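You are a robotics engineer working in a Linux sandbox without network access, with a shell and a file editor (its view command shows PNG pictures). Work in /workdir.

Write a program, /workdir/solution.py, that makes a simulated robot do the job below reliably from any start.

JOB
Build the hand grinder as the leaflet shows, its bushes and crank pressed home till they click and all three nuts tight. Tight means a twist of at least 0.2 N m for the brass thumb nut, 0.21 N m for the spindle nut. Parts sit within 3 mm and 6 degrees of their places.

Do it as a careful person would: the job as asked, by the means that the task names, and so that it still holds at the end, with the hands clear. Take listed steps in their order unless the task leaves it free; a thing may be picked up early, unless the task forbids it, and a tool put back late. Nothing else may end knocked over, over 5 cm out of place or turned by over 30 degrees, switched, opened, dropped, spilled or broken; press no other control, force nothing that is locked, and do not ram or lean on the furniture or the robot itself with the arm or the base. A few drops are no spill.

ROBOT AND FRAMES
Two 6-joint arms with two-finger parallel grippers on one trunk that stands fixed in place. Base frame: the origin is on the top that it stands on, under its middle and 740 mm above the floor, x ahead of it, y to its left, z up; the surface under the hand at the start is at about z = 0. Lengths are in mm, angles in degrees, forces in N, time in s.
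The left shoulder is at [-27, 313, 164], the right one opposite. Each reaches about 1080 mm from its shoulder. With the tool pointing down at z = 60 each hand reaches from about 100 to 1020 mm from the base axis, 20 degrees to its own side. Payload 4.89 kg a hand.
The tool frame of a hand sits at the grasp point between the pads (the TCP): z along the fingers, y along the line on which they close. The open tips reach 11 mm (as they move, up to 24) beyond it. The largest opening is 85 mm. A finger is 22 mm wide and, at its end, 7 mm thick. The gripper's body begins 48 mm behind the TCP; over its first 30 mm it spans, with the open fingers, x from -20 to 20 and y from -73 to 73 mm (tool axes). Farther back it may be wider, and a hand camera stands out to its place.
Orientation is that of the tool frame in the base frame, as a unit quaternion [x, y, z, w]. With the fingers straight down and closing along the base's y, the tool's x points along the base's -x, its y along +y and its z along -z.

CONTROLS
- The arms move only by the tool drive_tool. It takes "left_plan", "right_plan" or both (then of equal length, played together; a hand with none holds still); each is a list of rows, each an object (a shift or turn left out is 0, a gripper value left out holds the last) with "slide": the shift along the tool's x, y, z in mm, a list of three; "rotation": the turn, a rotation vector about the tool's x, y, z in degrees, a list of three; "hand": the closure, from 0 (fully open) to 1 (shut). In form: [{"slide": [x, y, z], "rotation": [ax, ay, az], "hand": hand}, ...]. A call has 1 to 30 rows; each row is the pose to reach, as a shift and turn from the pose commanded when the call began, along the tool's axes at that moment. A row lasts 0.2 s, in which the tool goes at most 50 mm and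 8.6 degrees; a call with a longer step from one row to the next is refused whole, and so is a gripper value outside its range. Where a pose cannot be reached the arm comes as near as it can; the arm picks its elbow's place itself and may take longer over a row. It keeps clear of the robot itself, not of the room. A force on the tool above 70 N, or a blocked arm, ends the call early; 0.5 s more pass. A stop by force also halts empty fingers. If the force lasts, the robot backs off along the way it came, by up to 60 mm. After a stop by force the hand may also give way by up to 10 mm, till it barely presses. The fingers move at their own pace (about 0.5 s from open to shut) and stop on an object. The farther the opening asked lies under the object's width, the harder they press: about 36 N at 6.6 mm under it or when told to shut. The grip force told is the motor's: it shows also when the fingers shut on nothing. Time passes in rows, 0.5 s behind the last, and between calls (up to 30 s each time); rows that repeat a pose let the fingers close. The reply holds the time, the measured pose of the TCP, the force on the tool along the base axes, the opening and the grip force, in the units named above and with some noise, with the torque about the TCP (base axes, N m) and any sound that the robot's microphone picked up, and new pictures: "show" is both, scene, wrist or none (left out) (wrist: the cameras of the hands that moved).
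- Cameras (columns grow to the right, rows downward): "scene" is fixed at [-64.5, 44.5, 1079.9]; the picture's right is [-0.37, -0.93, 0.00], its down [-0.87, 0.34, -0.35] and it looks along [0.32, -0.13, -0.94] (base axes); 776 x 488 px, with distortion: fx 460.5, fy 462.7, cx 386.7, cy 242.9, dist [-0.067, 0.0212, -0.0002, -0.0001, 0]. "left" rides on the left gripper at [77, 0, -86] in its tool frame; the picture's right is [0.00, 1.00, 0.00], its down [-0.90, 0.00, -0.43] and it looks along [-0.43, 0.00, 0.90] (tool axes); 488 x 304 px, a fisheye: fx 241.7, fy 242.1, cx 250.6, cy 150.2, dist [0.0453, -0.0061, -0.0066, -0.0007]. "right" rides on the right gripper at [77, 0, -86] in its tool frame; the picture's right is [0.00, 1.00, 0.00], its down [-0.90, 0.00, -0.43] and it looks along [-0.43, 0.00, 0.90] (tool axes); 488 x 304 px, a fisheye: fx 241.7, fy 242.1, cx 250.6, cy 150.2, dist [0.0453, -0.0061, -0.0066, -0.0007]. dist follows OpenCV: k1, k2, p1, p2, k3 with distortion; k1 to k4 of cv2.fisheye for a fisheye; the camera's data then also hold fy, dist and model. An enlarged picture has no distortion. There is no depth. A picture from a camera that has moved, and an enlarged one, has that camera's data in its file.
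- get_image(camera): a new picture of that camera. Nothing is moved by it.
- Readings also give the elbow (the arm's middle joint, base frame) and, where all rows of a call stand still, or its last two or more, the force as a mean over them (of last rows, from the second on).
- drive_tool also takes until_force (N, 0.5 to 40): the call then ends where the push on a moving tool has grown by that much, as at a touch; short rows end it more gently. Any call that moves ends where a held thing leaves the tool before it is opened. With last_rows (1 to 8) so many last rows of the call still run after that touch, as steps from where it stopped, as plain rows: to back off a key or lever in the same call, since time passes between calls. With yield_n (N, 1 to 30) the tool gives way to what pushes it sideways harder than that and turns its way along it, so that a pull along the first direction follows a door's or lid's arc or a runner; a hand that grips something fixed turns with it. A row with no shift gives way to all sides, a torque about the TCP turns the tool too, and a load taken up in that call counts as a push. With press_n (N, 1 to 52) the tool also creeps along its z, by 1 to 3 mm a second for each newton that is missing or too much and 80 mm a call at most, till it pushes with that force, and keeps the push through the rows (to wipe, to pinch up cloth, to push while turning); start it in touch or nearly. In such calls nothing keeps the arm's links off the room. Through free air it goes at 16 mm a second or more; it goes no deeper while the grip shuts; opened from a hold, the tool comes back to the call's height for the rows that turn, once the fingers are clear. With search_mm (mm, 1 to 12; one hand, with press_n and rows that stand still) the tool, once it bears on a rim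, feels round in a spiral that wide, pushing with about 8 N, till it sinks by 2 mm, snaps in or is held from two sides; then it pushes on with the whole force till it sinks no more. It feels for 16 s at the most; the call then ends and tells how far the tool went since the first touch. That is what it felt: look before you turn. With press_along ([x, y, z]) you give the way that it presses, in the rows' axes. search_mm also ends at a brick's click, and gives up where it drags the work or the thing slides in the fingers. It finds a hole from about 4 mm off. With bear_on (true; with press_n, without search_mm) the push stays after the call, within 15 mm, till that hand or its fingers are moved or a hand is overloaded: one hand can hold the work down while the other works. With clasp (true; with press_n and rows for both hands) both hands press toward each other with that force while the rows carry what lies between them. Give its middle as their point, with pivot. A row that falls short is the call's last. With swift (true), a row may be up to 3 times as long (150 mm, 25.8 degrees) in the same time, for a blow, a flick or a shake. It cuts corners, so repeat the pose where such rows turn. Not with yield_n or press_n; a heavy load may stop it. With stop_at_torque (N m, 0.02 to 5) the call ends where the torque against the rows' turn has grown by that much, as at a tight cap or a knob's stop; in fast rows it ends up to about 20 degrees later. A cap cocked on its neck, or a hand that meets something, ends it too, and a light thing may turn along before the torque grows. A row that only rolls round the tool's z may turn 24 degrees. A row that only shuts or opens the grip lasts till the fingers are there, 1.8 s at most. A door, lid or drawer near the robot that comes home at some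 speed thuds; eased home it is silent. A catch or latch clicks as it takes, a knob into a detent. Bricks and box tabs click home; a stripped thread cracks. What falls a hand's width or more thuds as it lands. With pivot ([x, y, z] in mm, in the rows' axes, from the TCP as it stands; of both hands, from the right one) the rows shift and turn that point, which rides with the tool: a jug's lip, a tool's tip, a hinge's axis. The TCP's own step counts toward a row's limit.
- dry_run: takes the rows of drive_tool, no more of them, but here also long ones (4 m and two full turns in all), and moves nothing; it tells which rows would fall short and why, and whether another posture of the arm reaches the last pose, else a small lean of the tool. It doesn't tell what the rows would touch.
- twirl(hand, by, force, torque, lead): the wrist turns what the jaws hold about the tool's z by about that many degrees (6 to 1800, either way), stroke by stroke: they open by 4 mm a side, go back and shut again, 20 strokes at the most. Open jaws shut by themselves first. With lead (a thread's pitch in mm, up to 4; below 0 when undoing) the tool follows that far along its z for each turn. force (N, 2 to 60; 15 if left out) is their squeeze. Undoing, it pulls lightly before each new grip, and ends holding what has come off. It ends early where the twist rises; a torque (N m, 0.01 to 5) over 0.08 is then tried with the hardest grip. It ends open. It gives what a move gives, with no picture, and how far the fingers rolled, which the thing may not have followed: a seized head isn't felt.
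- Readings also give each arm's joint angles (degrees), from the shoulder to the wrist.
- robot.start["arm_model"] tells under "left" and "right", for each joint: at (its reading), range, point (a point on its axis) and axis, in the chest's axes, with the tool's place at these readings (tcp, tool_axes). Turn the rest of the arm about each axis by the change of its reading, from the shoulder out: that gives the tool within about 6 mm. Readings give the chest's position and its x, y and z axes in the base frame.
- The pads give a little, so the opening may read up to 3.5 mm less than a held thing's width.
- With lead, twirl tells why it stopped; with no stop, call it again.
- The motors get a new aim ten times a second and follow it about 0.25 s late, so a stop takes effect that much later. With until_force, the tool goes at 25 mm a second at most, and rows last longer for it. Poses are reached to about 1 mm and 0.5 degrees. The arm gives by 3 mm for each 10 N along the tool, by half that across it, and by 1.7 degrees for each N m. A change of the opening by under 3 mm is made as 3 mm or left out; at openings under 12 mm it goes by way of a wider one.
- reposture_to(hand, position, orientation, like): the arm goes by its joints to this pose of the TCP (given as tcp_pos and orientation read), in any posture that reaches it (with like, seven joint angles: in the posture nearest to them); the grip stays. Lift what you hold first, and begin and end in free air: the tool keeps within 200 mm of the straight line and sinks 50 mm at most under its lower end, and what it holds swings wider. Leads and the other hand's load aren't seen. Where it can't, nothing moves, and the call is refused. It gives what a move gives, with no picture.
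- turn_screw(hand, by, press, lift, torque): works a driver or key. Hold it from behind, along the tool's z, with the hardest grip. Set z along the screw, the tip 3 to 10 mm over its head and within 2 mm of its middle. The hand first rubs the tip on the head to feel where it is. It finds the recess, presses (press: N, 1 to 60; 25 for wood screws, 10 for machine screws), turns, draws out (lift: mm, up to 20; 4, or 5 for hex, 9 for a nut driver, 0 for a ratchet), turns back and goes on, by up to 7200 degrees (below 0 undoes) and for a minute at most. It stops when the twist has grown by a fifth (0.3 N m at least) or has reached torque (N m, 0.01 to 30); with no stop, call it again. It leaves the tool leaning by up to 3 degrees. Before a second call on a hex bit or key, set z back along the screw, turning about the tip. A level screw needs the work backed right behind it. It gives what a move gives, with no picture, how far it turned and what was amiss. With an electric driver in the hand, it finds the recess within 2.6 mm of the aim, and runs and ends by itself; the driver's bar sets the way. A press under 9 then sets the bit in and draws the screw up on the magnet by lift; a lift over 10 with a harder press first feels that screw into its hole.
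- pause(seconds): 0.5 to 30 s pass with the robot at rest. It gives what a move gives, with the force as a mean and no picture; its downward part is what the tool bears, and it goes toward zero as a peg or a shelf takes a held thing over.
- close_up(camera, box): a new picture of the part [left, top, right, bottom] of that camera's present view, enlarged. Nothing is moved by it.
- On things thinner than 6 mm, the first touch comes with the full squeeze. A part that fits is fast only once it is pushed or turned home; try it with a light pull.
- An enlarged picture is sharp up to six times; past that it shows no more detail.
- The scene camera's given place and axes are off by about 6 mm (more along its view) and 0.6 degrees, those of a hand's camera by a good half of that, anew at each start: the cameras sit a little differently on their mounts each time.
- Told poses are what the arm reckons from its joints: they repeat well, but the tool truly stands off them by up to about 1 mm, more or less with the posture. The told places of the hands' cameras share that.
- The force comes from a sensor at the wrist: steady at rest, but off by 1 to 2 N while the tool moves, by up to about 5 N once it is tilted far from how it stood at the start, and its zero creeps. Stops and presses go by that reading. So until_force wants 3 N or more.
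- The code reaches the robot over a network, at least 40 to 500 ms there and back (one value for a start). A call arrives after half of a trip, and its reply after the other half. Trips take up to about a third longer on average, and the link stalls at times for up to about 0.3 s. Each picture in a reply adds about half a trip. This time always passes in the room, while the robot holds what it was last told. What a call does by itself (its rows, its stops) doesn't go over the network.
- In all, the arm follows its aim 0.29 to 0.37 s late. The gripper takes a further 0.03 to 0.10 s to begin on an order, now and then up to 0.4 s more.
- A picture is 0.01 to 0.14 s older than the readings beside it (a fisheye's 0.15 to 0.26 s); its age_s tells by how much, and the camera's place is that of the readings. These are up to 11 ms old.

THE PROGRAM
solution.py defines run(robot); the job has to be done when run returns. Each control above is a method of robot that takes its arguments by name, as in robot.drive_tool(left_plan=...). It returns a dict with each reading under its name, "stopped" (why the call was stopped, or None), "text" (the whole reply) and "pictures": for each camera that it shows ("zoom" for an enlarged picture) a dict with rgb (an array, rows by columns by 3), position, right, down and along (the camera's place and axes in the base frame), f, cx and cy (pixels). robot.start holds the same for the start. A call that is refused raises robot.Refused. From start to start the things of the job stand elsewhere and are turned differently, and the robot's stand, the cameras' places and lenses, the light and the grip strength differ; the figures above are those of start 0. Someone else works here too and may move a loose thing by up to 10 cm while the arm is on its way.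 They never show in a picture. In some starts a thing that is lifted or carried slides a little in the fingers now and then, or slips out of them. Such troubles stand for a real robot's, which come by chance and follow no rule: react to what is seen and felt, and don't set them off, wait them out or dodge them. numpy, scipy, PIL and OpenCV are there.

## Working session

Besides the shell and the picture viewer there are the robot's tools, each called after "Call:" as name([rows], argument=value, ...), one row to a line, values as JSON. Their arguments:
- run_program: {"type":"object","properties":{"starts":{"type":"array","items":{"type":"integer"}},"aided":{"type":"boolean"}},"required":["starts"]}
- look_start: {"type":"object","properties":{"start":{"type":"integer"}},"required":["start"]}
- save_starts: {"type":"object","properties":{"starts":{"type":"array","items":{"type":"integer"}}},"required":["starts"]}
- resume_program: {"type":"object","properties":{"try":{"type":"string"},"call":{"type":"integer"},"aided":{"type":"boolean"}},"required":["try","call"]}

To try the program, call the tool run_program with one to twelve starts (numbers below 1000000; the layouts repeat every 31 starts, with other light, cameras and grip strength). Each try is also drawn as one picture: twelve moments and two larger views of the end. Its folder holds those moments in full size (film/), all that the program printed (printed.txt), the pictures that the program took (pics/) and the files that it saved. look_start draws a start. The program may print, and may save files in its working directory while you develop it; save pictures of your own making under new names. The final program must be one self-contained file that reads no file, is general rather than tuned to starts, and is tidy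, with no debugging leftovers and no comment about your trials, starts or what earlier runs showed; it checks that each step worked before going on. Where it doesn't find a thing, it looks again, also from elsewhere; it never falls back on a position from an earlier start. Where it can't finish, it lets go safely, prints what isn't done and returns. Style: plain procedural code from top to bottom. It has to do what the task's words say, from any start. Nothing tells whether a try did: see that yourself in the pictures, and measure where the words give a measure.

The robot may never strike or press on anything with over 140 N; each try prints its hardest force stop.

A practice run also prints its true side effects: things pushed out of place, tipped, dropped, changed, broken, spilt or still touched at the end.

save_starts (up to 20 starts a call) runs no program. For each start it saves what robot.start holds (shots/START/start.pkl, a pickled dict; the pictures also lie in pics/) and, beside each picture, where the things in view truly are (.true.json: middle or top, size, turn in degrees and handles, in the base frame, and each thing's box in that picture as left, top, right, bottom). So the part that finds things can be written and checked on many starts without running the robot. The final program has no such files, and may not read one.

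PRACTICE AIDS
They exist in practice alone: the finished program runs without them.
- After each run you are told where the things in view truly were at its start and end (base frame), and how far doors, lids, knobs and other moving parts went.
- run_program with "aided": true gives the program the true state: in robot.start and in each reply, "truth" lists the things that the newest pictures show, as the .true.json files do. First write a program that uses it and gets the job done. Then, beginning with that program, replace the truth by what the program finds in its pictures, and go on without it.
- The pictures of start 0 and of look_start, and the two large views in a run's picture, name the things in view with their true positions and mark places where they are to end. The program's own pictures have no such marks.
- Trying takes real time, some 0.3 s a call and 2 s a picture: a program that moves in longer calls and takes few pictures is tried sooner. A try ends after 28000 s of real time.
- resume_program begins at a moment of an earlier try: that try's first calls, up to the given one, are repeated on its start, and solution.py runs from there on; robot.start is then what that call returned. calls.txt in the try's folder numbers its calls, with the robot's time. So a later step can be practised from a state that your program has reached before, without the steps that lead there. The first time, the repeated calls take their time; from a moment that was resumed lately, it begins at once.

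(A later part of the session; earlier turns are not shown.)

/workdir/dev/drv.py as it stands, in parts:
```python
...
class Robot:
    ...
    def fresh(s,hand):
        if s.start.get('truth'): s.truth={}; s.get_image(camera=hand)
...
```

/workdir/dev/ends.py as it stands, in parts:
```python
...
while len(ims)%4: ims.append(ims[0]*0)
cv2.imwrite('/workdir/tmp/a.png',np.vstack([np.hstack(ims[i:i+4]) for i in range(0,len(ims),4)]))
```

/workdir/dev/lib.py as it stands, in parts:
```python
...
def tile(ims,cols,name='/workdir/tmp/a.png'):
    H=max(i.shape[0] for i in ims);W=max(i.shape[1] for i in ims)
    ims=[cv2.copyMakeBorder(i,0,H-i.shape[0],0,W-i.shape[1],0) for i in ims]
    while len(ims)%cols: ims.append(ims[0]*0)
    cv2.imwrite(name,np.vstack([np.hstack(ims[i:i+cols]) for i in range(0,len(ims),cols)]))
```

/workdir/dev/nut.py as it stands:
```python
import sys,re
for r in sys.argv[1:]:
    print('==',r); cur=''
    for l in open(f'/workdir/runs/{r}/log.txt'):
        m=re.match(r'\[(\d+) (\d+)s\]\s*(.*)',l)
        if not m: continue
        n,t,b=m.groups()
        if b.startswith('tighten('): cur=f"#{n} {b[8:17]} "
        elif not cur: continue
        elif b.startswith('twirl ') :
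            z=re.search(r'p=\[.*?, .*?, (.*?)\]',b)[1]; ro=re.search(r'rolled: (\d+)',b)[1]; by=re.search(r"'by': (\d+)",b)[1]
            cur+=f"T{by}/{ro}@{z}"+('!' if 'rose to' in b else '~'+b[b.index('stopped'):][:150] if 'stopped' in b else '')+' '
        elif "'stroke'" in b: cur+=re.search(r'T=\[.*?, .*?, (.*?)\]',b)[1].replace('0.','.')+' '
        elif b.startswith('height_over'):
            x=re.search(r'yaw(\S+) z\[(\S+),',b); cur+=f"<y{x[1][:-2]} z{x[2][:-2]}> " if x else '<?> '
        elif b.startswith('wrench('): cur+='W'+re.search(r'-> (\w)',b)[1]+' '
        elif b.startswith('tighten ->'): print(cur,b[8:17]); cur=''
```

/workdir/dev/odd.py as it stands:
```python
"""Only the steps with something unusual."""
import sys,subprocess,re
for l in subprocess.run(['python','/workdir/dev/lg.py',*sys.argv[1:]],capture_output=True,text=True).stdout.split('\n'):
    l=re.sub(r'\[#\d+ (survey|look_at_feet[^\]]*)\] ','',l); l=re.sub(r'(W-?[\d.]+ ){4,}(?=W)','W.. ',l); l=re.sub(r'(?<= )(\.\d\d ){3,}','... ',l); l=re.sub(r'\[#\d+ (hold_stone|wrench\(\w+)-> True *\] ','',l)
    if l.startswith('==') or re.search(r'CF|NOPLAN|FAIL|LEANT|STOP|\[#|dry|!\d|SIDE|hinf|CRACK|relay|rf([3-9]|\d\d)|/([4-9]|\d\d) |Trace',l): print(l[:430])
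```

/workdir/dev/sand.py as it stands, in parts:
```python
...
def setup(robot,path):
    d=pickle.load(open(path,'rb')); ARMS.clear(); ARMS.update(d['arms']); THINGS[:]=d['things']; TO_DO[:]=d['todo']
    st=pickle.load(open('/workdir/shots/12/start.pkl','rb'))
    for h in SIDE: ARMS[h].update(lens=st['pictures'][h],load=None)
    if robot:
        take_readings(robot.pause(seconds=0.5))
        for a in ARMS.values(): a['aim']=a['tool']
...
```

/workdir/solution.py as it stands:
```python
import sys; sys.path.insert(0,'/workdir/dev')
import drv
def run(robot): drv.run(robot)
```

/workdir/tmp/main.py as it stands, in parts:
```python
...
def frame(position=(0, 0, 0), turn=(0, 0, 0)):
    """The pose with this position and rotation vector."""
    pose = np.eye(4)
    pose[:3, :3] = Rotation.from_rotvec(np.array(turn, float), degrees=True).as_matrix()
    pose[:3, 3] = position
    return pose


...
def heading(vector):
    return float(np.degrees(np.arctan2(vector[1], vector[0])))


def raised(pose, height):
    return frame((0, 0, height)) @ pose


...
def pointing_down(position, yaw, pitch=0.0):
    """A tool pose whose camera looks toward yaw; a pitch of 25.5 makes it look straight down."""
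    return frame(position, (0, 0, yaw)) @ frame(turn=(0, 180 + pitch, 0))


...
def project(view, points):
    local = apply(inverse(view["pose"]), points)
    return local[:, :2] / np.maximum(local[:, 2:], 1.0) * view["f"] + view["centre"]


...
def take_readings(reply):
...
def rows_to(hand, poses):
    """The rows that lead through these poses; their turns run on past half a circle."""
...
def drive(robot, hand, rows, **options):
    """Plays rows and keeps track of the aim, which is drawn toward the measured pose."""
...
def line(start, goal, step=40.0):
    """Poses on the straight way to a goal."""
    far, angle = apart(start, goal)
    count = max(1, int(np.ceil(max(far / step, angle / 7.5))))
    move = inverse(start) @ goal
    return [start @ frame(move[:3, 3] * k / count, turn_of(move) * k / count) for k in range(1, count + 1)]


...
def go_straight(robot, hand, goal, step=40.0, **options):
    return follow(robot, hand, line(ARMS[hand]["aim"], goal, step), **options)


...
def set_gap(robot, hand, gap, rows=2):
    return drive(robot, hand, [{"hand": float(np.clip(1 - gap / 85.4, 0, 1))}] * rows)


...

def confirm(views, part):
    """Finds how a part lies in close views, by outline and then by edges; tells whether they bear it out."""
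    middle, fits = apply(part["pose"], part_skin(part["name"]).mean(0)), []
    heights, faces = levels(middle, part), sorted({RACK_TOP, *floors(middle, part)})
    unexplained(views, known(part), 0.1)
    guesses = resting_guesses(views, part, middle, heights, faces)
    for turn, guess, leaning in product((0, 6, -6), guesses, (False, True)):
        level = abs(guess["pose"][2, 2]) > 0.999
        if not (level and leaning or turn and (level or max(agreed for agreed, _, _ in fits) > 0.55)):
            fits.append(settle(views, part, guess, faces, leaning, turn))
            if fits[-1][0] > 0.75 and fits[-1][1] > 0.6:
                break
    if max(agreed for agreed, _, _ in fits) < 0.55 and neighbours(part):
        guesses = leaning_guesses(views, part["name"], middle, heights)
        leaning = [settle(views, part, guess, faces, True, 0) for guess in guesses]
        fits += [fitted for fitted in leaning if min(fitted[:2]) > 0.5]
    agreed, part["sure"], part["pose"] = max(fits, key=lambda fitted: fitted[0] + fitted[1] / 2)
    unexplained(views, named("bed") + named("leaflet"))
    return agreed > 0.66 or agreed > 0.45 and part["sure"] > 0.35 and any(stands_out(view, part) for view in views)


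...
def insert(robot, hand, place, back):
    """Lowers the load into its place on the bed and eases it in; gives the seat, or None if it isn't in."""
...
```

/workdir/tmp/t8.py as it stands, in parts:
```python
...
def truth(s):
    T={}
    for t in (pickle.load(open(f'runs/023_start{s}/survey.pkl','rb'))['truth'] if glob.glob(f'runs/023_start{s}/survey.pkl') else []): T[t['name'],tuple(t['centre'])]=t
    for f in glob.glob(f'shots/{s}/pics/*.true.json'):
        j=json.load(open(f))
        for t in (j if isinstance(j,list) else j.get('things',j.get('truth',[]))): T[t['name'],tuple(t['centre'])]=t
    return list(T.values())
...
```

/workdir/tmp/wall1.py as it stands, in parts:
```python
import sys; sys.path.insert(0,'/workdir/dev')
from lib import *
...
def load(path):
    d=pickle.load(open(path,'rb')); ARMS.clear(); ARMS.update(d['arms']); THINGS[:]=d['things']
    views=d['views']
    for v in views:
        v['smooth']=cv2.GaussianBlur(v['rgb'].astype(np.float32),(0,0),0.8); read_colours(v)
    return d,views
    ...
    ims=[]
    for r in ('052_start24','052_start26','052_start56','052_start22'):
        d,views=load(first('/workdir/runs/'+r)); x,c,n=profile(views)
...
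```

```bash
cd /workdir; cat > tmp/peg.py <<'E'
import sys; sys.path.insert(0,'/workdir/dev'); sys.path.insert(0,'/workdir/tmp')
from wall1 import *
# an ordinary run: second pillar's views show the empty peg of the first
import re
ims=[]
for r in ('052_start24','052_start22','052_start54'):
    ls=[l for l in open(f'/workdir/runs/{r}/log.txt') if 'confirm(' in l and 'True pillar' in l]
    p=[np.array([float(x) for x in re.search(r'True pillar\((\S+) ',l)[1].split(',')]) for l in ls]; ns=[int(l[1:].split()[0]) for l in ls]
    print(r,p,ns)
    d,views=load(f'/workdir/runs/{r}/i{ns[-1]}.pkl')
    for v in views[:2]:
        im=cv2.resize((255*(v['rgb'][:,:,::-1]/255.)**0.6).astype(np.uint8),None,fx=2,fy=2,interpolation=cv2.INTER_CUBIC)
        for z in (22,30,40,50,60):
            q=project(v,np.array([[p[0][0],p[0][1],z]]))[0]*2
            cv2.circle(im,(int(q[0]),int(q[1])),2,(0,255,255),-1); cv2.putText(im,str(z),(int(q[0])+22,int(q[1])),0,0.4,(0,255,255))
        c=(project(v,np.array([[*p[0][:2],40]]))[0]*2).astype(int); im=cv2.copyMakeBorder(im,400,400,400,400,0)
        ims.append(im[c[1]+200:c[1]+600,c[0]+200:c[0]+600])
tile(ims,3)
E
OMP_NUM_THREADS=1 python tmp/peg.py; sed -n 80,112p src/10_shapes.py
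```

```text
052_start24 [array([457.3, -45.3,  22. ]), array([ 451. , -100.1,   22. ])] [422, 453]
052_start22 [array([ 449.6, -259.9,   21.9]), array([ 452.7, -314.3,   21.9])] [300, 329]
052_start54 [array([ 390.6, -200. ,   22. ]), array([ 390.7, -255.1,   21.9])] [297, 418]
SHAPES = {
    "bed": [bar(109.8, 50.8, 0, 14, "green", y=-9, corner=12), bar(35.3, 9.1, 13.9, 14, "pale", -40, -47),
            bar(11, 8.5, 14, 61.5, "green", 46, -44), bar(7.4, 5, 14, 60.7, "bore", 46, -44)]
    + [rod(13.9, 14, 29, "green", x) for x in (-46, 0, 46)]
    + [rod(8.1, 14, 28.5, "bore", x) for x in (-46, 0, 46)]
    + [rod(4, 14, 95.5, "grey", x) for x in (-92, 92)],
    "bush": [rod(7.6, 0, 14.4, "orange"), rod(11.3, 14.4, 22, "orange"), rod(5.25, 0, 21.3, "bore")],
    "pinion": [rod(4.9, 0, 17, "grey"), wheel(14, 17, 29.5, "grey"), rod(9.9, 29.5, 49.6, "grey"),
               rod(7, 49.6, 62, "grey"), rod(3.9, 62, 110, "grey"), rod(3.2, 110, 111, "grey")],
    "double gear": [rod(4.9, 0, 17, "grey"), wheel(32, 17, 28, "grey"), wheel(14, 28, 42, "grey"),
                    rod(9.9, 42, 49.6, "grey"), rod(7, 49.6, 66.5, "grey"), rod(5.4, 66.5, 68, "grey")],
    "drive gear": [rod(4.9, 0, 17, "grey"), rod(9.9, 17, 31, "grey"), wheel(32, 31, 41, "yellow"),
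                   rod(9.9, 41, 49.6, "grey"), rod(7, 49.6, 77, "grey"), rod(5, 77, 91, "grey"),
                   rod(3.8, 91, 92, "grey")],
    "pillar": [rod(8.95, 0, 56, "dark"), rod(4.4, 0, 55.2, "bore")],
    "bridge": [bar(107, 16, 0, 9.8, "green")] + [rod(7.5, 0, 9.8, "bore", x) for x in (-46, 0, 46)]
    + [rod(4.6, 0, 9.8, "bore", x) for x in (-92, 92)],
    "flange": [rod(16.95, 0.5, 7.1, "pale"), rod(16, 0, 8, "pale"), rod(4.4, 0, 7.4, "bore")],
    "thumb nut": [rod(7.9, 0, 3, "yellow"), rod(13.2, 3, 14, "yellow"), rod(4.4, 0.6, 13.3, "bore")],
    "stone": [rod(28, 0.5, 15.6, "pink"), rod(19, 0, 16.1, "pale"), rod(4.4, 0, 15.3, "bore")],
    "tool rest": [bar(6.9, 4.4, 0, 75.2, "dark"), bar(19.8, 11.8, 75.2, 83.8, "dark")],
    "crank": [rod(11, 0, 20.8, "red"), bar(18, 6.8, 14.7, 20.5, "red", 27.7), rod(7, 20.5, 56, "wood", 40),
              rod(9, 32, 50, "wood", 40)],
    "spindle nut": [rod(9, 0, 3.2, "dark"), rod(15.2, 3.2, 15, "dark"), rod(4.4, 0.6, 14.3, "bore")],
}
TOOTH = np.array([(-2.3, 1.85), (-1.2, 1.58), (-0.1, 1.35), (0.8, 0.9)])  # radial place, half width
TOOTH_TIP, TOOTH_ROOT = 1.7, -2.9


def solids(shape):
    return [prism for prism in shape if prism["colour"] != "bore"]
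```

View /workdir/tmp/a.png

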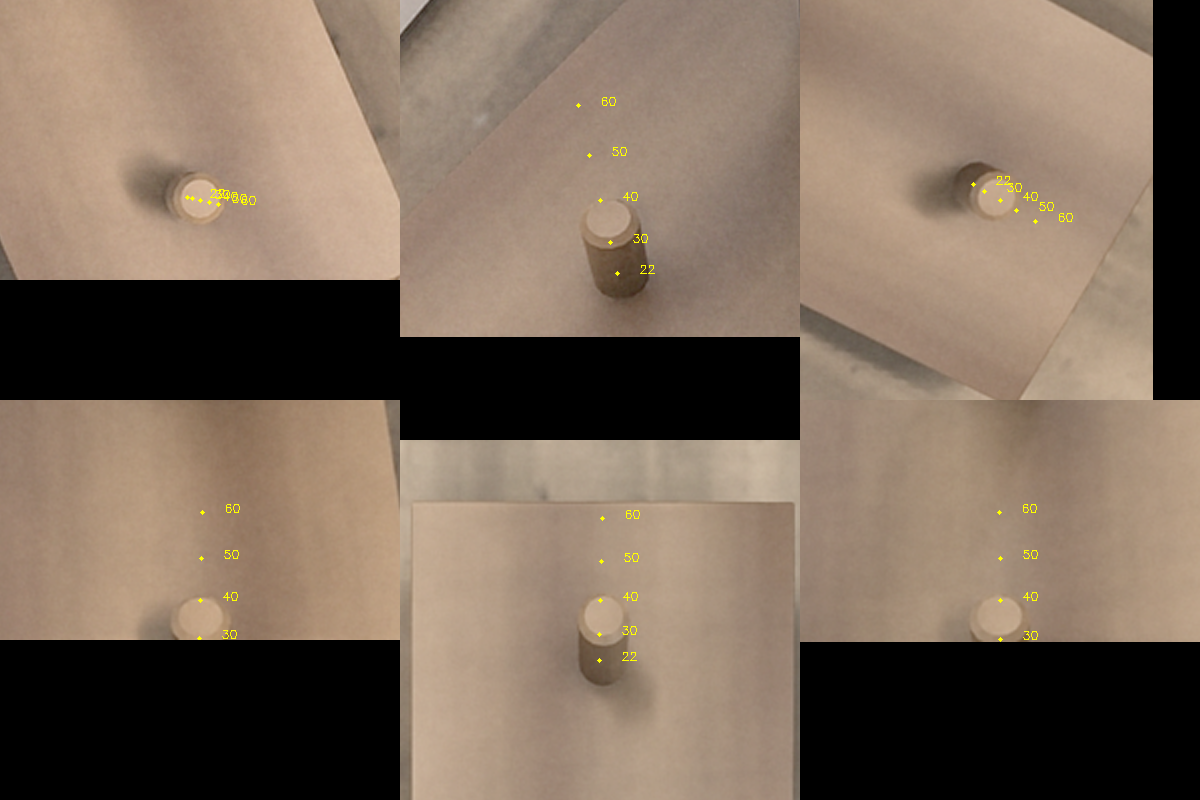

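```bash
cd /workdir; ls runs/052_start55/film runs/052_start55/pics | head -60 | tr '\n' ' '; echo; sed -n '428,437p' runs/052_start55/calls.txt | cut -c1-600
```

```text
runs/052_start55/film: 00_0s.png 01_38s.png 02_87s.png 03_131s.png 04_202s.png 05_287s.png 06_451s.png 07_620s.png 08_766s.png 09_902s.png 10_1114s.png 11_1285s.png  runs/052_start55/pics: 000_left.json 000_left.png 000_right.json 000_right.png 000_scene.json 000_scene.png 001_zoom.json 001_zoom.png 002_zoom.json 002_zoom.png 005_zoom.json 005_zoom.png 009_zoom.json 009_zoom.png 013_zoom.json 013_zoom.png 021_zoom.json 021_zoom.png 025_zoom.json 025_zoom.png 028_zoom.json 028_zoom.png 035_zoom.json 035_zoom.png 040_zoom.json 040_zoom.png 045_zoom.json 045_zoom.png 050_zoom.json 050_zoom.png 053_zoom.json 053_zoom.png 057_zoom.json 057_zoom.png 063_zoom.json 063_zoom.png 067_zoom.json 067_zoom.png 070_zoom.json 070_zoom.png 074_zoom.json 074_zoom.png 077_zoom.json 077_zoom.png 081_zoom.json 
428 767.7 s drive_tool
429 770.2 s drive_tool
430 772.0 s drive_tool
431 773.8 s drive_tool
432 775.8 s dry_run
433 780.2 s drive_tool
434 780.3 s close_up
435 780.7 s close_up
436 781.4 s get_image
437 782.0 s dry_run
```

```bash
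cd /workdir; ls runs/052_start55/pics | grep png | awk -F_ '$1>455 && $1<500' | tr '\n' ' '; python - <<'E'
import cv2,glob,numpy as np,sys
sys.path.insert(0,'/workdir/dev')
from lib import *
ims=[cv2.imread('/workdir/runs/052_start55/film/'+f)[100:340,200:560] for f in('07_620s.png','08_766s.png','09_902s.png')]
ims=[cv2.resize(i,(450,300)) for i in ims]
d=pickle.load(open('/workdir/runs/052_start55/r436.pkl','rb'))
for f in ('r436','r445','r457'):
    d=pickle.load(open(f'/workdir/runs/052_start55/{f}.pkl','rb'))
    for v in d['views']: ims.append(cv2.resize((255*(v['rgb'][:,:,::-1]/255.)**0.6).astype(np.uint8),(450,450)))
tile(ims,3)
E
```

```text
462_zoom.png 466_zoom.png 477_zoom.png 484_zoom.png 485_zoom.png 486_right.png 490_zoom.png 494_zoom.png 495_right.png 
```

View /workdir/tmp/a.png

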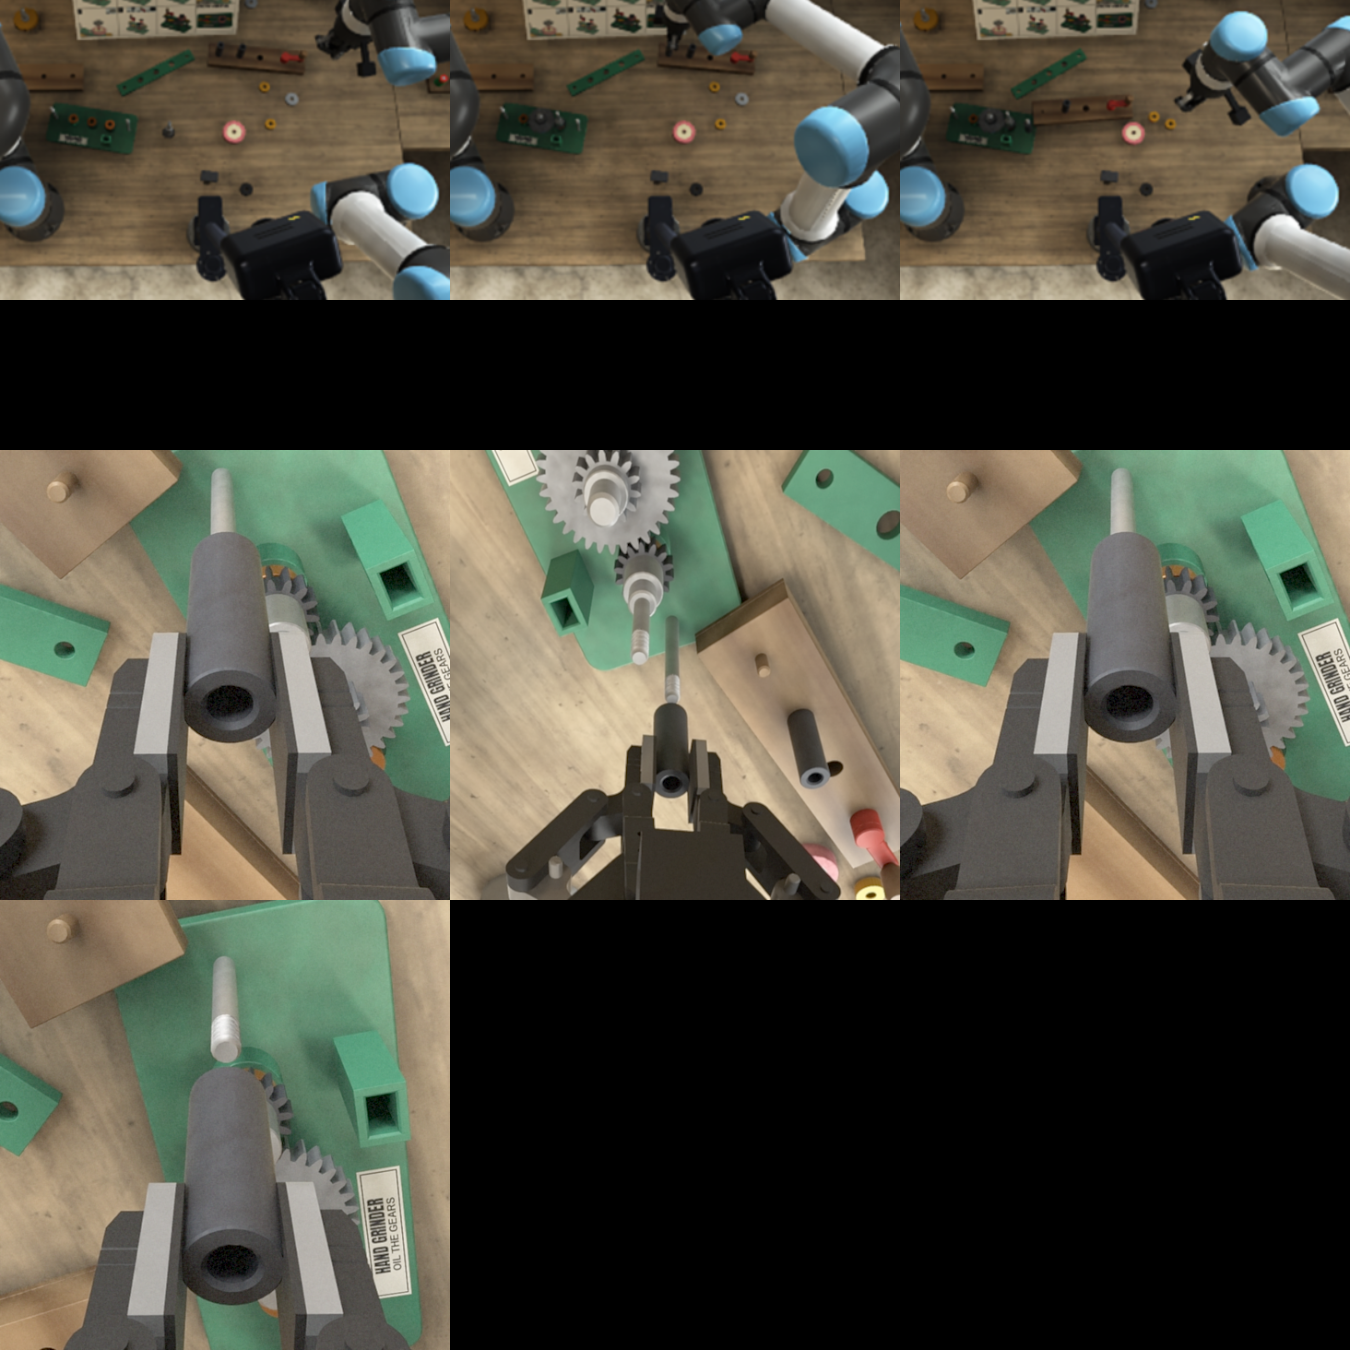

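```bash
cd /workdir; python dev/odd.py 052_start24 052_start29 052_start27 052_start58 052_start22 | cut -c1-430; python dev/nut.py 052_start22 | cut -c1-1500; grep -n "mount(flange" runs/052_start24/log.txt
```

```text
== 052_start24
dry !1 .84 [#109 shift_bed() -> True bed(278.1,288.2,0.0 t0.0 y-108)s0.89] ... CT.40 Lc49p12 Lc49p12(relay) dry [#122 can_carry(pinion(188.6,495.2,0.2 t0.0 y0)s0.40 plan[left c49 w8 b64 pitch12 tool(194.7,500.9,89.4 t168.0 y43)]] TAKEFAIL#122 ... CT.39 Lc81p25 Lc81p25(relay) .81 [#142 set_down(left 64 [48])] rf5/1 s-1.6 [#152 clear_shoulders() -> True  cpu24] LEANT#185 !1 
#219 375s bush : .87 CT.86 Rc74 .87 .81 rf1/1 s13.4 .79 NOSIDE rf0/0 s2.3 ... h2.37 snap 
#654 1473s flange : .84 CT.86 Rc52 .19 TAKEFAIL#670 ... CF1.42 <flange 304.3,-226.1,22.0 #676> [#676 restock([337, -229, 4] 130)] .82 CT.76 Lc60 .92 .75 rf1/0 s0.4 ... h0.74 
#752 1631s flange : .87 CT.75 Lc198p50 TAKEFAIL#764 !1 .87 CT.74 Lc228p50 TAKEFAIL#775 !1 .87 CT.75 NOPLAN NOPLAN NOPLAN(relay) [#782 restock([613, -142, 4] 130)] .88 CT.75 Lc197p50 TAKEFAIL#801 !1 .87 CT.75 Lc242p50 TAKEFAIL#812 !1 .88 CT.74 NOPLAN NOPLAN NOPLAN(relay) [#819 restock([613, -142, 4] 130)] .87 CT.76 Lc199p50 TAKEFAIL#839 !1 .87 CT.74 Lc238p50 TAKEFAIL#850 !1 .88 CT.73 NOPLAN NOPLAN NOPLAN(relay) [#857 restock([6
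== 052_start29
#198 362s pinion : .75 CT.73 Lc26 .74 .72 rf43/36 .76 SIDE rf32/20 s4.8 w w w w .75 .78 SIDE rf9/1 s21.3 w s2.7 w w w w .80 .78 SIDE rf16/10 s16.4 w s15.6 w w w w .81 .79 SIDE rf0/0 s14.7 w w w w [#297 insert -> None  cpu10] [#297 set_down(left 72 [48])] rf11/13 s3.3 ... CT.61 Rc31 .76 .86 rf4/2 s22.2 .87 .83 SIDE rf5/2 s-0.3 ... h-0.82 
#351 679s double gear : ... CT.89/t32.0 Lc54p12 .66 .85 rf3/2 s10.2 w ... h0.25 
#449 877s drive gear : ... CT.74 Lc30 .85 .83 rf0/0 s3.5 w w w w .79 .79 SIDE rf1/0 s2.3 w w w w ... h-0.65 
#612 1449s thumb nut : .87 CT.94 Rc118p38 dry [#630 can_carry(thumb nut(154.4,-363.2,-0.1 t0.0 y-0)s0.94 plan[right c118 w26.6 b32 pitch38 tool(159.9,-359.9,29.6 ] TAKEFAIL#630 .88 CT.95 Rc142p38 dry [#641 can_carry(thumb nut(154.5,-363.0,-0.1 t0.0 y-0)s0.95 plan[right c142 w26.6 b32 pitch38 tool(160.1,-359.8,29.6 ] TAKEFAIL#641 dry .86 !1 CT.71 Rc163p38 dry [#653 can_carry(thumb nut(154.3,-363.2,-0.1 t0.0 y0)s0.71 plan[right 
== 052_start27
#219 425s pinion : .76 CT.75 Rc28 .79 dry .84 !1 rf1/1 s-0.1 ... h0.45 
#316 596s pillar : [#316 restock([90, -146, 0] 900 [pillar])] !1 ... CT.76 Rc36 .93 .82 rf0/0 s-0.1 ... h0.23 
#648 1530s flange : .80 CT.89 Rc111p25 dry .84 dry dry !1 .80 !1 rf1/1 s0.3 ... h4.34 ... h2.32 
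== 052_start58
#197 355s pinion : .76 CT.86 Rc28 dry .79 .85 rf0/1 s-0.0 ... h-0.43 
#227 400s double gear : ... CT.91 Lc31 .82 STOP#250([-15.7, 65.8]', 'stopped in row 12 (left hand): the held thing left the tool; the commande) [#250 insert RAISED Slipped] [#250 DROP double gear(112.1,-112.5,61.9 t0.1 y24)s0.91 low 62 from bed 41] [#254 restock([112, -112, 96] 130 [double gear])] [#267 recover -> None []] ... CT.92 Rc31 .80 .81 rf6/0 .82 SIDE rf9/1 s-1.9 ... h0.44 
#305 522s pillar : .80 CT.78 Rc41 .90 .82 rf3/1 s-1.4 ... h0.02 
#575 1322s flange : .80 CT.80 Rc111p25 dry dry dry dry .89 dry dry !1 !1 .78 rf1/1 s0.7 ... h2.58 
#704 1766s tool rest : .84 CT.77 Rc40 .91 .75 rf3/2 s46.8 .74 NOSIDE rf0/0 s46.7 w s-0.3 ... h0.45 
== 052_start22
#203 352s pinion : .79 CT.70 Lc26 .76 .80 rf55/36 .77 SIDE rf17/1 s5.3 w w w w .81 NOSIDE rf25/24 s-0.5 ... h-0.75 
#323 554s pillar : .89 CT.74 Rc41 .93 .87 rf5/1 .82 SIDE rf2/1 s1.6 w w w w ... h0.34 
#494 1048s thumb nut : .84 CT.94 Rc69p12 .93 .84 rf0/1 s7.5 ... h7.00 ... h6.87 T T T T T ... h-0.55 ... h-0.30 T ... h-0.52 ... h-0.25 T ... h-0.20 ... h-0.25 T ... h-0.39 ... h-0.38 T ... h-0.30 ... h-0.22 T T ... h-0.33 ... h-0.22 T T ... h-0.17 ... h-0.18 [#626 tighten RAISED Trouble the thumb nut doesn't get tight] [#626 mount RAISED Trouble the thumb nut doesn't get tight] 
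== 052_start22
#464 thumb nut <y-167 z88> T1800/1060@116.6 T1671/900@112.3 T433/433@110.9 T180/180@110.5 <y161 z81> <y161 z81> T750/17@113.5! <y161 z81>  -> True  
348:[654 1473s] mount(flange [46 0 83]) 
412:[752 1631s] mount(flange [46 0 107.30]) 
```

```bash
cd /workdir; awk -F'[][ ]' '$2>=494' runs/052_start22/log.txt | grep -E "twirl|height_over|tighten" | sed 's/truth \[.*//' | cut -c1-400; echo; sed -n '412,520p' runs/052_start24/log.txt | grep -E "plan_move|take\(|insert|set_down|mount" | cut -c1-330 | tail -12; grep -n "LEANT\|leant" runs/052_start24/log.txt | cut -c1-300; awk -F'[][ ]' '$2>=612 && $2<760' runs/052_start29/log.txt | grep -E "DRY|plan_move|take\(" | cut -c1-260
```

```text
[494 1048s]    height_over(right thumb nut(311.8,-140.4,81.1 t0.0 y10)s0.93 (92.0,0.0,80.8 t0.0 y105)) -> -0.20 true[312.0, -141.0, 88.0] tilt0 yaw161.0 z[81.0, 95.0]  
[494 1048s]  tighten -> True  cpu3 
[525 1100s]   height_over(right thumb nut(326.7,42.7,88.2 t0.1 y70)s0.94 (-92.0,0.0,80.8 t0.0 y165)) -> 7.00 true[327.0, 43.0, 95.0] tilt0 yaw33.0 z[88.0, 102.0]  
[525 1100s]  tighten(thumb nut(326.9,42.6,87.8 t0.0 y70)s0.94 (-92.0,0.0,80.8 t0.0 y165)) 
[530 1105s]   height_over(right thumb nut(326.9,42.6,87.8 t0.0 y70)s0.94 (-92.0,0.0,80.8 t0.0 y165)) -> 6.87 true[327.0, 43.0, 95.0] tilt0 yaw33.0 z[88.0, 102.0]  
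[533 1174s]    twirl right {'hand': 'right', 'by': 1800.0, 'force': 15, 'torque': 0.4, 'lead': 1.25} p=[326.8, 43.0, 116.0] F=[0.1, -0.5, 0.0] T=[0.09, 0.02, -0.03] gap=40.5 ['fingers rolled: 1050.0', 'strokes: 7'] 
[535 1237s]    twirl right {'hand': 'right', 'by': 1498.8884716179073, 'force': 15, 'torque': 0.4, 'lead': 1.25} p=[326.4, 42.7, 113.4] F=[0.3, -0.9, 0.3] T=[0.14, 0.05, -0.03] gap=40.5 ['fingers rolled: 900.0', 'strokes: 6'] 
[537 1300s]    twirl right {'hand': 'right', 'by': 750.0884716179089, 'force': 15, 'torque': 0.4, 'lead': 1.25} p=[326.4, 43.1, 112.4] F=[0.0, -1.1, 0.3] T=[0.17, 0.0, -0.03] gap=39.2 ['fingers rolled: 476.0', 'strokes: 7'] 
[539 1334s]    twirl right {'hand': 'right', 'by': 462.0884716179089, 'force': 15, 'torque': 0.4, 'lead': 1.25} p=[326.8, 43.1, 111.2] F=[-0.3, -0.7, 0.6] T=[0.14, -0.05, -0.03] gap=40.0 ['fingers rolled: 462.0', 'strokes: 4'] 
[541 1363s]    twirl right {'hand': 'right', 'by': 180.0, 'force': 15, 'torque': 0.4, 'lead': 1.25} p=[326.5, 43.1, 111.2] F=[0.0, -1.1, -0.3] T=[0.16, -0.01, -0.04] gap=40.7 ['fingers rolled: 180.0', 'strokes: 4'] 
[541 1363s]   twirl_down(right 110.80 15) -> False   
[545 1366s]    height_over(right thumb nut(326.9,42.8,87.5 t0.0 y70)s0.94 (-92.0,0.0,80.8 t0.0 y165)) -> -0.55 true[327.0, 43.0, 88.0] tilt0 yaw-1.0 z[81.0, 95.0]  
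[550 1372s]   height_over(right thumb nut(326.4,42.9,80.0 t0.0 y70)s0.94 (-92.0,0.0,80.8 t0.0 y165)) -> -0.30 true[327.0, 43.0, 88.0] tilt0 yaw-1.0 z[81.0, 95.0]  
[553 1418s]    twirl right {'hand': 'right', 'by': 433.28847161790645, 'force': 22, 'torque': 0.4, 'lead': 1.25} p=[327.0, 43.0, 110.4] F=[0.3, -1.3, 0.0] T=[0.2, 0.05, -0.04] gap=40.0 ['fingers rolled: 433.0', 'strokes: 6'] 
[553 1418s]   twirl_down(right 110.80 22) -> False   
[557 1421s]    height_over(right thumb nut(326.1,42.8,80.2 t0.0 y70)s0.94 (-92.0,0.0,80.8 t0.0 y165)) -> -0.52 true[327.0, 43.0, 88.0] tilt0 yaw-2.0 z[81.0, 95.0]  
[562 1428s]   height_over(right thumb nut(326.2,42.8,80.1 t0.1 y70)s0.94 (-92.0,0.0,80.8 t0.0 y165)) -> -0.25 true[327.0, 43.0, 88.0] tilt0 yaw-2.0 z[81.0, 95.0]  
[565 1472s]    twirl right {'hand': 'right', 'by': 375.68847161790563, 'force': 29, 'torque': 0.4, 'lead': 1.25} p=[326.4, 43.2, 112.3] F=[-0.2, -1.2, -0.7] T=[0.19, -0.02, -0.03] gap=40.5 ['fingers rolled: 376.0', 'strokes: 5'] 
[565 1472s]   twirl_down(right 110.80 29) -> False   
[569 1475s]    height_over(right thumb nut(326.2,42.7,80.3 t0.0 y70)s0.94 (-92.0,0.0,80.8 t0.0 y165)) -> -0.20 true[327.0, 43.0, 88.0] tilt0 yaw-4.0 z[81.0, 95.0]  
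[574 1481s]   height_over(right thumb nut(326.2,42.9,80.3 t0.0 y70)s0.94 (-92.0,0.0,80.8 t0.0 y165)) -> -0.25 true[327.0, 43.0, 88.0] tilt0 yaw-4.0 z[81.0, 95.0]  
[577 1540s]    twirl right {'hand': 'right', 'by': 519.6884716179056, 'force': 36, 'torque': 0.4, 'lead': 1.25} p=[326.0, 43.0, 112.4] F=[-0.2, -0.9, 0.2] T=[0.15, -0.03, -0.03] gap=40.5 ['fingers rolled: 520.0', 'strokes: 7'] 
[577 1540s]   twirl_down(right 110.80 36) -> False   
[581 1544s]    height_over(right thumb nut(326.2,43.0,80.4 t0.0 y70)s0.94 (-92.0,0.0,80.8 t0.0 y165)) -> -0.39 true[326.0, 43.0, 88.0] tilt0 yaw-5.0 z[81.0, 95.0]  
[586 1549s]   height_over(right thumb nut(326.1,42.8,80.2 t0.0 y70)s0.94 (-92.0,0.0,80.8 t0.0 y165)) -> -0.38 true[326.0, 43.0, 88.0] tilt0 yaw-5.0 z[81.0, 95.0]  
[589 1595s]    twirl right {'hand': 'right', 'by': 404.4884716179081, 'force': 43, 'torque': 0.4, 'lead': 1.25} p=[326.4, 42.8, 112.4] F=[0.1, -0.7, 0.1] T=[0.14, 0.01, -0.04] gap=39.6 ['fingers rolled: 404.0', 'strokes: 5'] 
[589 1595s]   twirl_down(right 110.80 43) -> False   
[593 1598s]    height_over(right thumb nut(326.0,43.0,80.2 t0.0 y71)s0.94 (-92.0,0.0,80.8 t0.0 y165)) -> -0.30 true[326.0, 43.0, 88.0] tilt0 yaw-6.0 z[81.0, 95.0]  
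[598 1604s]   height_over(right thumb nut(326.1,43.0,80.3 t0.0 y70)s0.94 (-92.0,0.0,80.8 t0.0 y165)) -> -0.22 true[326.0, 43.0, 88.0] tilt0 yaw-6.0 z[81.0, 95.0]  
[601 1662s]    twirl right {'hand': 'right', 'by': 404.4884716179081, 'force': 50, 'torque': 0.4, 'lead': 1.25} p=[326.1, 43.2, 111.5] F=[-0.3, -1.1, 0.0] T=[0.2, -0.06, -0.01] gap=40.5 ['fingers rolled: 404.0', 'strokes: 6'] 
[603 1694s]    twirl right {'hand': 'right', 'by': 202.88847161790727, 'force': 50, 'torque': 0.4, 'lead': 1.25} p=[325.9, 43.3, 111.3] F=[-0.2, -1.1, 0.0] T=[0.19, -0.05, 0.0] gap=39.6 ['fingers rolled: 203.0', 'strokes: 4'] 
[603 1694s]   twirl_down(right 110.80 50) -> False   
[607 1697s]    height_over(right thumb nut(326.2,42.9,80.4 t0.0 y70)s0.94 (-92.0,0.0,80.8 t0.0 y165)) -> -0.33 true[326.0, 43.0, 88.0] tilt0 yaw-8.0 z[81.0, 95.0]  
[615 1709s]   height_over(left thumb nut(325.6,43.2,80.3 t0.1 y70)s0.94 (-92.0,0.0,80.8 t0.0 y165)) -> -0.22 true[326.0, 43.0, 88.0] tilt0 yaw-8.0 z[81.0, 95.0]  
[618 1757s]    twirl left {'hand': 'left', 'by': 346.88847161790727, 'force': 57, 'torque': 0.4, 'lead': 1.25} p=[326.1, 43.1, 111.2] F=[-0.2, 0.1, 0.4] T=[-0.02, -0.04, 0.0] gap=40.5 ['fingers rolled: 347.0', 'strokes: 5'] 
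[620 1786s]    twirl left {'hand': 'left', 'by': 180.0, 'force': 57, 'torque': 0.4, 'lead': 1.25} p=[326.3, 43.3, 110.4] F=[-0.4, -0.3, 0.5] T=[0.03, -0.06, -0.02] gap=39.2 ['fingers rolled: 180.0', 'strokes: 4'] 
[620 1786s]   twirl_down(left 110.80 57) -> False   
[624 1790s]    height_over(left thumb nut(326.4,43.0,80.3 t0.0 y71)s0.94 (-92.0,0.0,80.8 t0.0 y165)) -> -0.17 true[326.0, 43.0, 88.0] tilt0 yaw-9.0 z[81.0, 95.0]  
[626 1790s]    height_over(left thumb nut(326.0,43.2,80.3 t0.0 y71)s0.94 (-92.0,0.0,80.8 t0.0 y165)) -> -0.18 true[326.0, 43.0, 88.0] tilt0 yaw-9.0 z[81.0, 95.0]  
[626 1790s]  tighten RAISED Trouble the thumb nut doesn't get tight 

[872 1915s]  plan_move(flange(613.2,-142.1,0.1 t0.0 y0)s0.74 [24] 35.70 []) -> plan[left c197 w34 b32 pitch50 tool(604.6,-148.9,24.8 t130.0 y38)]   
[876 1926s]  take(flange(613.2,-142.1,0.1 t0.0 y0)s0.74 plan[left c197 w34 b32 pitch50 tool(604.6,-148.9,24.8 t130.0 y38)]) -> False gap 45.5   !1 travels failed, first l(585.3,-164.0,45.4 t130.0 y38)
[883 1943s]  plan_move(flange(613.1,-142.3,0.1 t0.0 y0)s0.75 [24] 35.70 [[left (604.6,-148.9,24.8 t130.0 y38)]]) -> plan[left c221 w34 b32 pitch38 tool(608.1,-145.7,26.5 t142.0 y-146)]   
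[896 1979s]  take(flange(613.1,-142.3,0.1 t0.0 y0)s0.75 plan[left c221 w34 b32 pitch38 tool(608.1,-145.7,26.5 t142.0 y-146)]) -> True gap 34.1 cpu9 
[897 1981s]  insert(left [46 0 107.30] 32) 
[897 1981s]  insert -> None  cpu34 
[897 1981s]  set_down(left 32 [48]) 
[907 2026s]  set_down -> True   
[915 2040s]  plan_move(flange(213.0,-6.1,-0.0 t0.0 y0)s0.83 [24] 35.70 [[left (604.6,-148.9,24.8 t130.0 y38)] [left (608.1,-145.7,26.5 t142.0 y-146)]]) -> plan[right c68 w34 b24 pitch0 tool(213.0,-6.1,24.6 t180.0 y-147)]   
[926 2060s]  take(flange(213.0,-6.1,-0.0 t0.0 y0)s0.83 plan[right c68 w34 b24 pitch0 tool(213.0,-6.1,24.6 t180.0 y-147)]) -> True gap 33.2  
[927 2062s]  insert(right [46 0 107.30] 24) 
[935 2074s]  insert -> (46.0,0.0,107.3 t0.0 y135)   
52:[185 324s]   drive_tool left {} p=[450.6, 532.7, 165.6] F=[-1.1, 0.1, 1.4] T=[0.01, -0.28, 0.04] gap=20.0 ['the left wrist leant on something, up to 41 N', 'stopped in row 13 (left hand): the arm was blocked (hand on something outside); the commanded pose is now the measured one'] 
[623 1465s]  plan_move(thumb nut(154.4,-363.2,-0.1 t0.0 y-0)s0.94 [24] 29 []) -> plan[right c118 w26.6 b32 pitch38 tool(159.9,-359.9,29.6 t142.0 y-149)]  cpu5 
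[630 1480s]    DRY  row 2 (row 2: the arm would meet the robot's body; short by 18.0 mm and 0.0 degrees; no clear posture reaches the last po 
[630 1480s]  take(thumb nut(154.4,-363.2,-0.1 t0.0 y-0)s0.94 plan[right c118 w26.6 b32 pitch38 tool(159.9,-359.9,29.6 t142.0 y-149)]) -> False gap 38.8  
[636 1488s]  plan_move(thumb nut(154.5,-363.0,-0.1 t0.0 y-0)s0.95 [24] 29 [[right (159.9,-359.9,29.6 t142.0 y-149)]]) -> plan[right c142 w26.6 b32 pitch38 tool(160.1,-359.8,29.6 t142.0 y30)]  cpu6 
[641 1503s]    DRY  row 2 (row 2: the arm would meet the robot's body; short by 18.0 mm and 0.0 degrees; no clear posture reaches the last po 
[641 1503s]  take(thumb nut(154.5,-363.0,-0.1 t0.0 y-0)s0.95 plan[right c142 w26.6 b32 pitch38 tool(160.1,-359.8,29.6 t142.0 y30)]) -> False gap 38.8  
[642 1503s]    DRY  row 16, 17, 18, 19, 20, 21, 22, 23, 24, 25, 26, 27 (row 16: the arm would meet the robot's body; short by 3.0 mm and 7.0  
[649 1516s]  plan_move(thumb nut(154.3,-363.2,-0.1 t0.0 y0)s0.71 [24] 29 [[right (159.9,-359.9,29.6 t142.0 y-149)] [right (160.1,-359.8,29.6 t142.0 y30)]]) -> plan[right c163 w26.6 b32 pitch38 tool(157.8,-357.8,29.6 t142.0 y-123)]  cpu6 
[653 1528s]    DRY  row 1, 2 (row 1: the arm would meet the robot's body; short by 29.0 mm and 0.0 degrees; no clear posture reaches the last 
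[653 1528s]  take(thumb nut(154.3,-363.2,-0.1 t0.0 y0)s0.71 plan[right c163 w26.6 b32 pitch38 tool(157.8,-357.8,29.6 t142.0 y-123)]) -> False gap 38.8  
[659 1534s]  plan_move(thumb nut(154.2,-363.4,-0.1 t0.0 y-0)s0.94 [24] 29 [[right (159.9,-359.9,29.6 t142.0 y-149)] [right (160.1,-359.8,29.6 t142.0 y30)] [right (157.8,-357.8,29.6 t142.0 y-123)]]) -> plan[left c166 w26.6 b32 pitch50 tool(165.6,-361.9,27.7 t13
[662 1548s]  take(thumb nut(154.2,-363.4,-0.1 t0.0 y-0)s0.94 plan[left c166 w26.6 b32 pitch50 tool(165.6,-361.9,27.7 t130.0 y-172)]) -> False gap 39.7   !1 travels failed, first l(189.8,-358.6,48.3 t130.0 y-172)
[668 1557s]  plan_move(thumb nut(154.2,-363.3,0.0 t0.0 y-0)s0.69 [24] 29 [4]) -> plan[right c184 w26.6 b32 pitch38 tool(160.6,-363.1,29.7 t142.0 y2)]  cpu5 
[673 1573s]    DRY  row 2 (row 2: the arm would meet the robot's body; short by 19.0 mm and 0.0 degrees; no clear posture reaches the last po 
[673 1573s]  take(thumb nut(154.2,-363.3,0.0 t0.0 y-0)s0.69 plan[right c184 w26.6 b32 pitch38 tool(160.6,-363.1,29.7 t142.0 y2)]) -> False gap 38.8  
[680 1585s]  plan_move(thumb nut(154.4,-363.2,-0.1 t0.0 y0)s0.71 [24] 29 [5]) -> plan[left c189 w26.6 b32 pitch50 tool(165.7,-361.4,27.8 t130.0 y9)]  cpu6 
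[692 1615s]  take(thumb nut(154.4,-363.2,-0.1 t0.0 y0)s0.71 plan[left c189 w26.6 b32 pitch50 tool(165.7,-361.4,27.8 t130.0 y9)]) -> True gap 26.4 cpu4 
[754 2064s]  plan_move(flange(162.4,-178.5,0.0 t0.0 y-0)s0.82 [24] 60 []) -> plan[left c57 w34 b24 pitch0 tool(162.4,-178.5,24.6 t180.0 y112)]   
```

```bash
cd /workdir; cat > dev/x1.py <<'E'
from sand import *
def told(r): return [l[:110] for l in r['text'].split('\n') if l and not l.startswith(('left','right','chest','t:','truth','stops so far','hardest'))]
def yaw_of(robot,h):
    robot.fresh(h); return [t['yaw'] for t in robot.truth.values() if 'thumb' in t['name'] and t['centre'][1]>0]
def nut(robot):
    setup(robot,'/workdir/runs/052_start22/c494.pkl'); h='right'; a=ARMS[h]
    base=a['tool'].copy(); y0=heading(base[:2,0])
    def goto(z,dy):
        go_straight(robot,h,pointing_down((326.9,42.8,z),y0+180+dy))
    print('yaw',y0,yaw_of(robot,h))
    for z,dy,kw in ((112.3,0,{}),(114,0,{}),(115.5,0,{}),(112.3,15,{}),(112.3,7,{}),(110,0,{}),(112.3,0,{'lead':0}),(114,22,{})):
        set_gap(robot,h,36); goto(z,dy); set_gap(robot,h,0,4); g=a['gap']; set_gap(robot,h,36)
        r=take_readings(robot.twirl(**{**dict(hand=h,by=200,force=25,torque=0.4,lead=1.25),**kw})); a['aim']=a['tool']
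        print(z,dy,kw,'gap',g,told(r),yaw_of(robot,h),flush=True)
def peg(robot):
    setup(robot,'/workdir/runs/052_start55/c407.pkl'); h='right'; a=ARMS[h]
    def rest(tag):
        r=robot.pause(seconds=1); print(tag,r[h+'_tcp_pos'],r[h+'_wrist_force'],r[h+'_ft_torque'],r[h+'_finger_gap'])
        robot.truth={}; robot.get_image(camera=h); robot.get_image(camera='scene'); print([(t['name'],t['centre'],t['tilt']) for t in robot.truth.values() if any(w in t['name'] for w in('pillar','crank','peg'))])
    rest('before')
    r=drive(robot,h,rows_to(h,line(a['aim'],raised(a['aim'],24),8)+[raised(a['aim'],24)])); print(r[h+'_wrist_force'],r[h+'_ft_torque'])
    rest('24'); go_straight(robot,h,raised(a['aim'],16),8); rest('40')
    go_straight(robot,h,frame((-20,20,0))@a['aim'],26); rest('aside')
def main(robot):
    (nut if robot.start['t']>1000 else peg)(robot)
E
printf "import sys; sys.path.insert(0,'/workdir/dev')\nimport drv,x1\ndef run(robot): drv.run(robot,x1.main)\n" > solution.py
```

```text
(no output)
```

Call:
resume_program(try="052_start22", call=541, aided=true)

```text
start 22: the program ran to its end; ended at 1642 s after 58 calls; force stops 0; side effects: none; picture: runs/053_start22/film.png
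truly, at the start (base frame, mm): grinder bed middle [311.0, -48.0, 49.0], turned -94.0 degrees; drive gear middle [355.0, 377.0, 46.0], turned 26.0 degrees; double gear middle [490.0, 256.0, 34.0], turned -150.0 degrees; pinion spindle middle [109.0, 118.0, 56.0], turned 67.0 degrees; spacer pillar middle [450.0, -260.0, 50.0], turned -87.0 degrees; spacer pillar middle [453.0, -315.0, 50.0], turned -87.0 degrees; bridge bar middle [420.0, -92.0, 5.0], turned -91.0 degrees; steel flange middle [52.0, -196.0, 4.0], turned -80.0 degrees; small grindstone middle [156.0, -101.0, 8.0], turned 101.0 degrees; steel flange middle [181.0, -231.0, 4.0], turned -103.0 degrees; tool rest middle [292.0, -217.0, 42.0], turned 27.0 degrees; bronze bush middle [479.0, -109.0, 11.0], turned -40.0 degrees; bronze bush middle [190.0, 245.0, 11.0], turned 125.0 degrees; bronze bush middle [230.0, 166.0, 11.0], turned 164.0 degrees; brass thumb nut middle [257.0, -463.0, 7.0], turned -36.0 degrees; brass thumb nut middle [361.0, -248.0, 7.0], turned -177.0 degrees
truly, at the end (base frame, mm): grinder bed middle [310.0, -48.0, 49.0], turned -94.0 degrees; drive gear middle [322.0, -3.0, 66.0], turned -82.0 degrees; double gear middle [319.0, -48.0, 54.0], turned 138.0 degrees; pinion spindle middle [316.0, -94.0, 76.0], turned 123.0 degrees; spacer pillar middle [312.0, -140.0, 43.0], turned -47.0 degrees; spacer pillar middle [327.0, 43.0, 43.0], turned -32.0 degrees; bridge bar middle [319.0, -49.0, 76.0], turned -95.0 degrees; steel flange middle [52.0, -196.0, 4.0], turned -80.0 degrees; small grindstone middle [156.0, -101.0, 8.0], turned 101.0 degrees; steel flange middle [181.0, -231.0, 4.0], turned -103.0 degrees; tool rest middle [292.0, -217.0, 42.0], turned 27.0 degrees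; bronze bush middle [316.0, -94.0, 27.0], turned -14.0 degrees; bronze bush middle [323.0, -3.0, 27.0], turned 90.0 degrees; bronze bush middle [319.0, -49.0, 27.0], turned 159.0 degrees; brass thumb nut middle [326.0, 43.0, 88.0], turned -7.0 degrees; brass thumb nut middle [312.0, -140.0, 88.0], turned 161.0 degrees
yaw -177.70568157386683 [-1.0]
112.3 0 {} gap 26.7 ['fingers rolled: 200.0', 'strokes: 5'] [-2.0]
114 0 {} gap 26.7 ['fingers rolled: 200.0', 'strokes: 4'] [-3.0]
115.5 0 {} gap 26.7 ['fingers rolled: 200.0', 'strokes: 4'] [-4.0]
112.3 15 {} gap 26.5 ['fingers rolled: 7.0', 'strokes: 2', 'stopped: the twist at the wrist rose to the torque asked for'] [-4.0]
112.3 7 {} gap 26.0 ['fingers rolled: 200.0', 'strokes: 3'] [-5.0]
110 0 {} gap 26.7 ['fingers rolled: 200.0', 'strokes: 4'] [-5.0]
112.3 0 {'lead': 0} gap 26.7 ['fingers rolled: 200.0', 'strokes: 5'] [-6.0]
114 22 {} gap 26.7 ['fingers rolled: 150.0', 'strokes: 4', 'stopped: the twist at the wrist rose to the torque asked for'] [-7.0]
todo 7 robot 1641s real 900s cpu 1s pics 0
```

```bash
cd /workdir; python - <<'E'
s=open('dev/x1.py').read()
a=s.index("    for z,dy,kw in"); b=s.index("def peg")
s=s[:a]+'''    for dy in (0,5,10,15,20,25,30,35):
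        set_gap(robot,h,36); goto(112.8,dy); idle=robot.pause(seconds=0.5)[h+'_ft_torque'][2]; set_gap(robot,h,0,4); g=a['gap']; out=[]
        for k in range(12):
            drive(robot,h,[{'rotation':[0,0,2.5]}]*3); out.append(round(a['twist']-idle,2))
            if out[-1]>0.42: break
        set_gap(robot,h,36); print(dy,'gap',g,out,yaw_of(robot,h),flush=True)
    for dy in (0,5,10,15,20,25,30,35,40,45):
        set_gap(robot,h,36); goto(112.8,dy)
        r=take_readings(robot.twirl(hand=h,by=60,force=25,torque=0.4,lead=1.25)); a['aim']=a['tool']
        print(dy,told(r),yaw_of(robot,h),flush=True)
'''+s[b:]
open('dev/x1.py','w').write(s)
E
```

```text
(no output)
```

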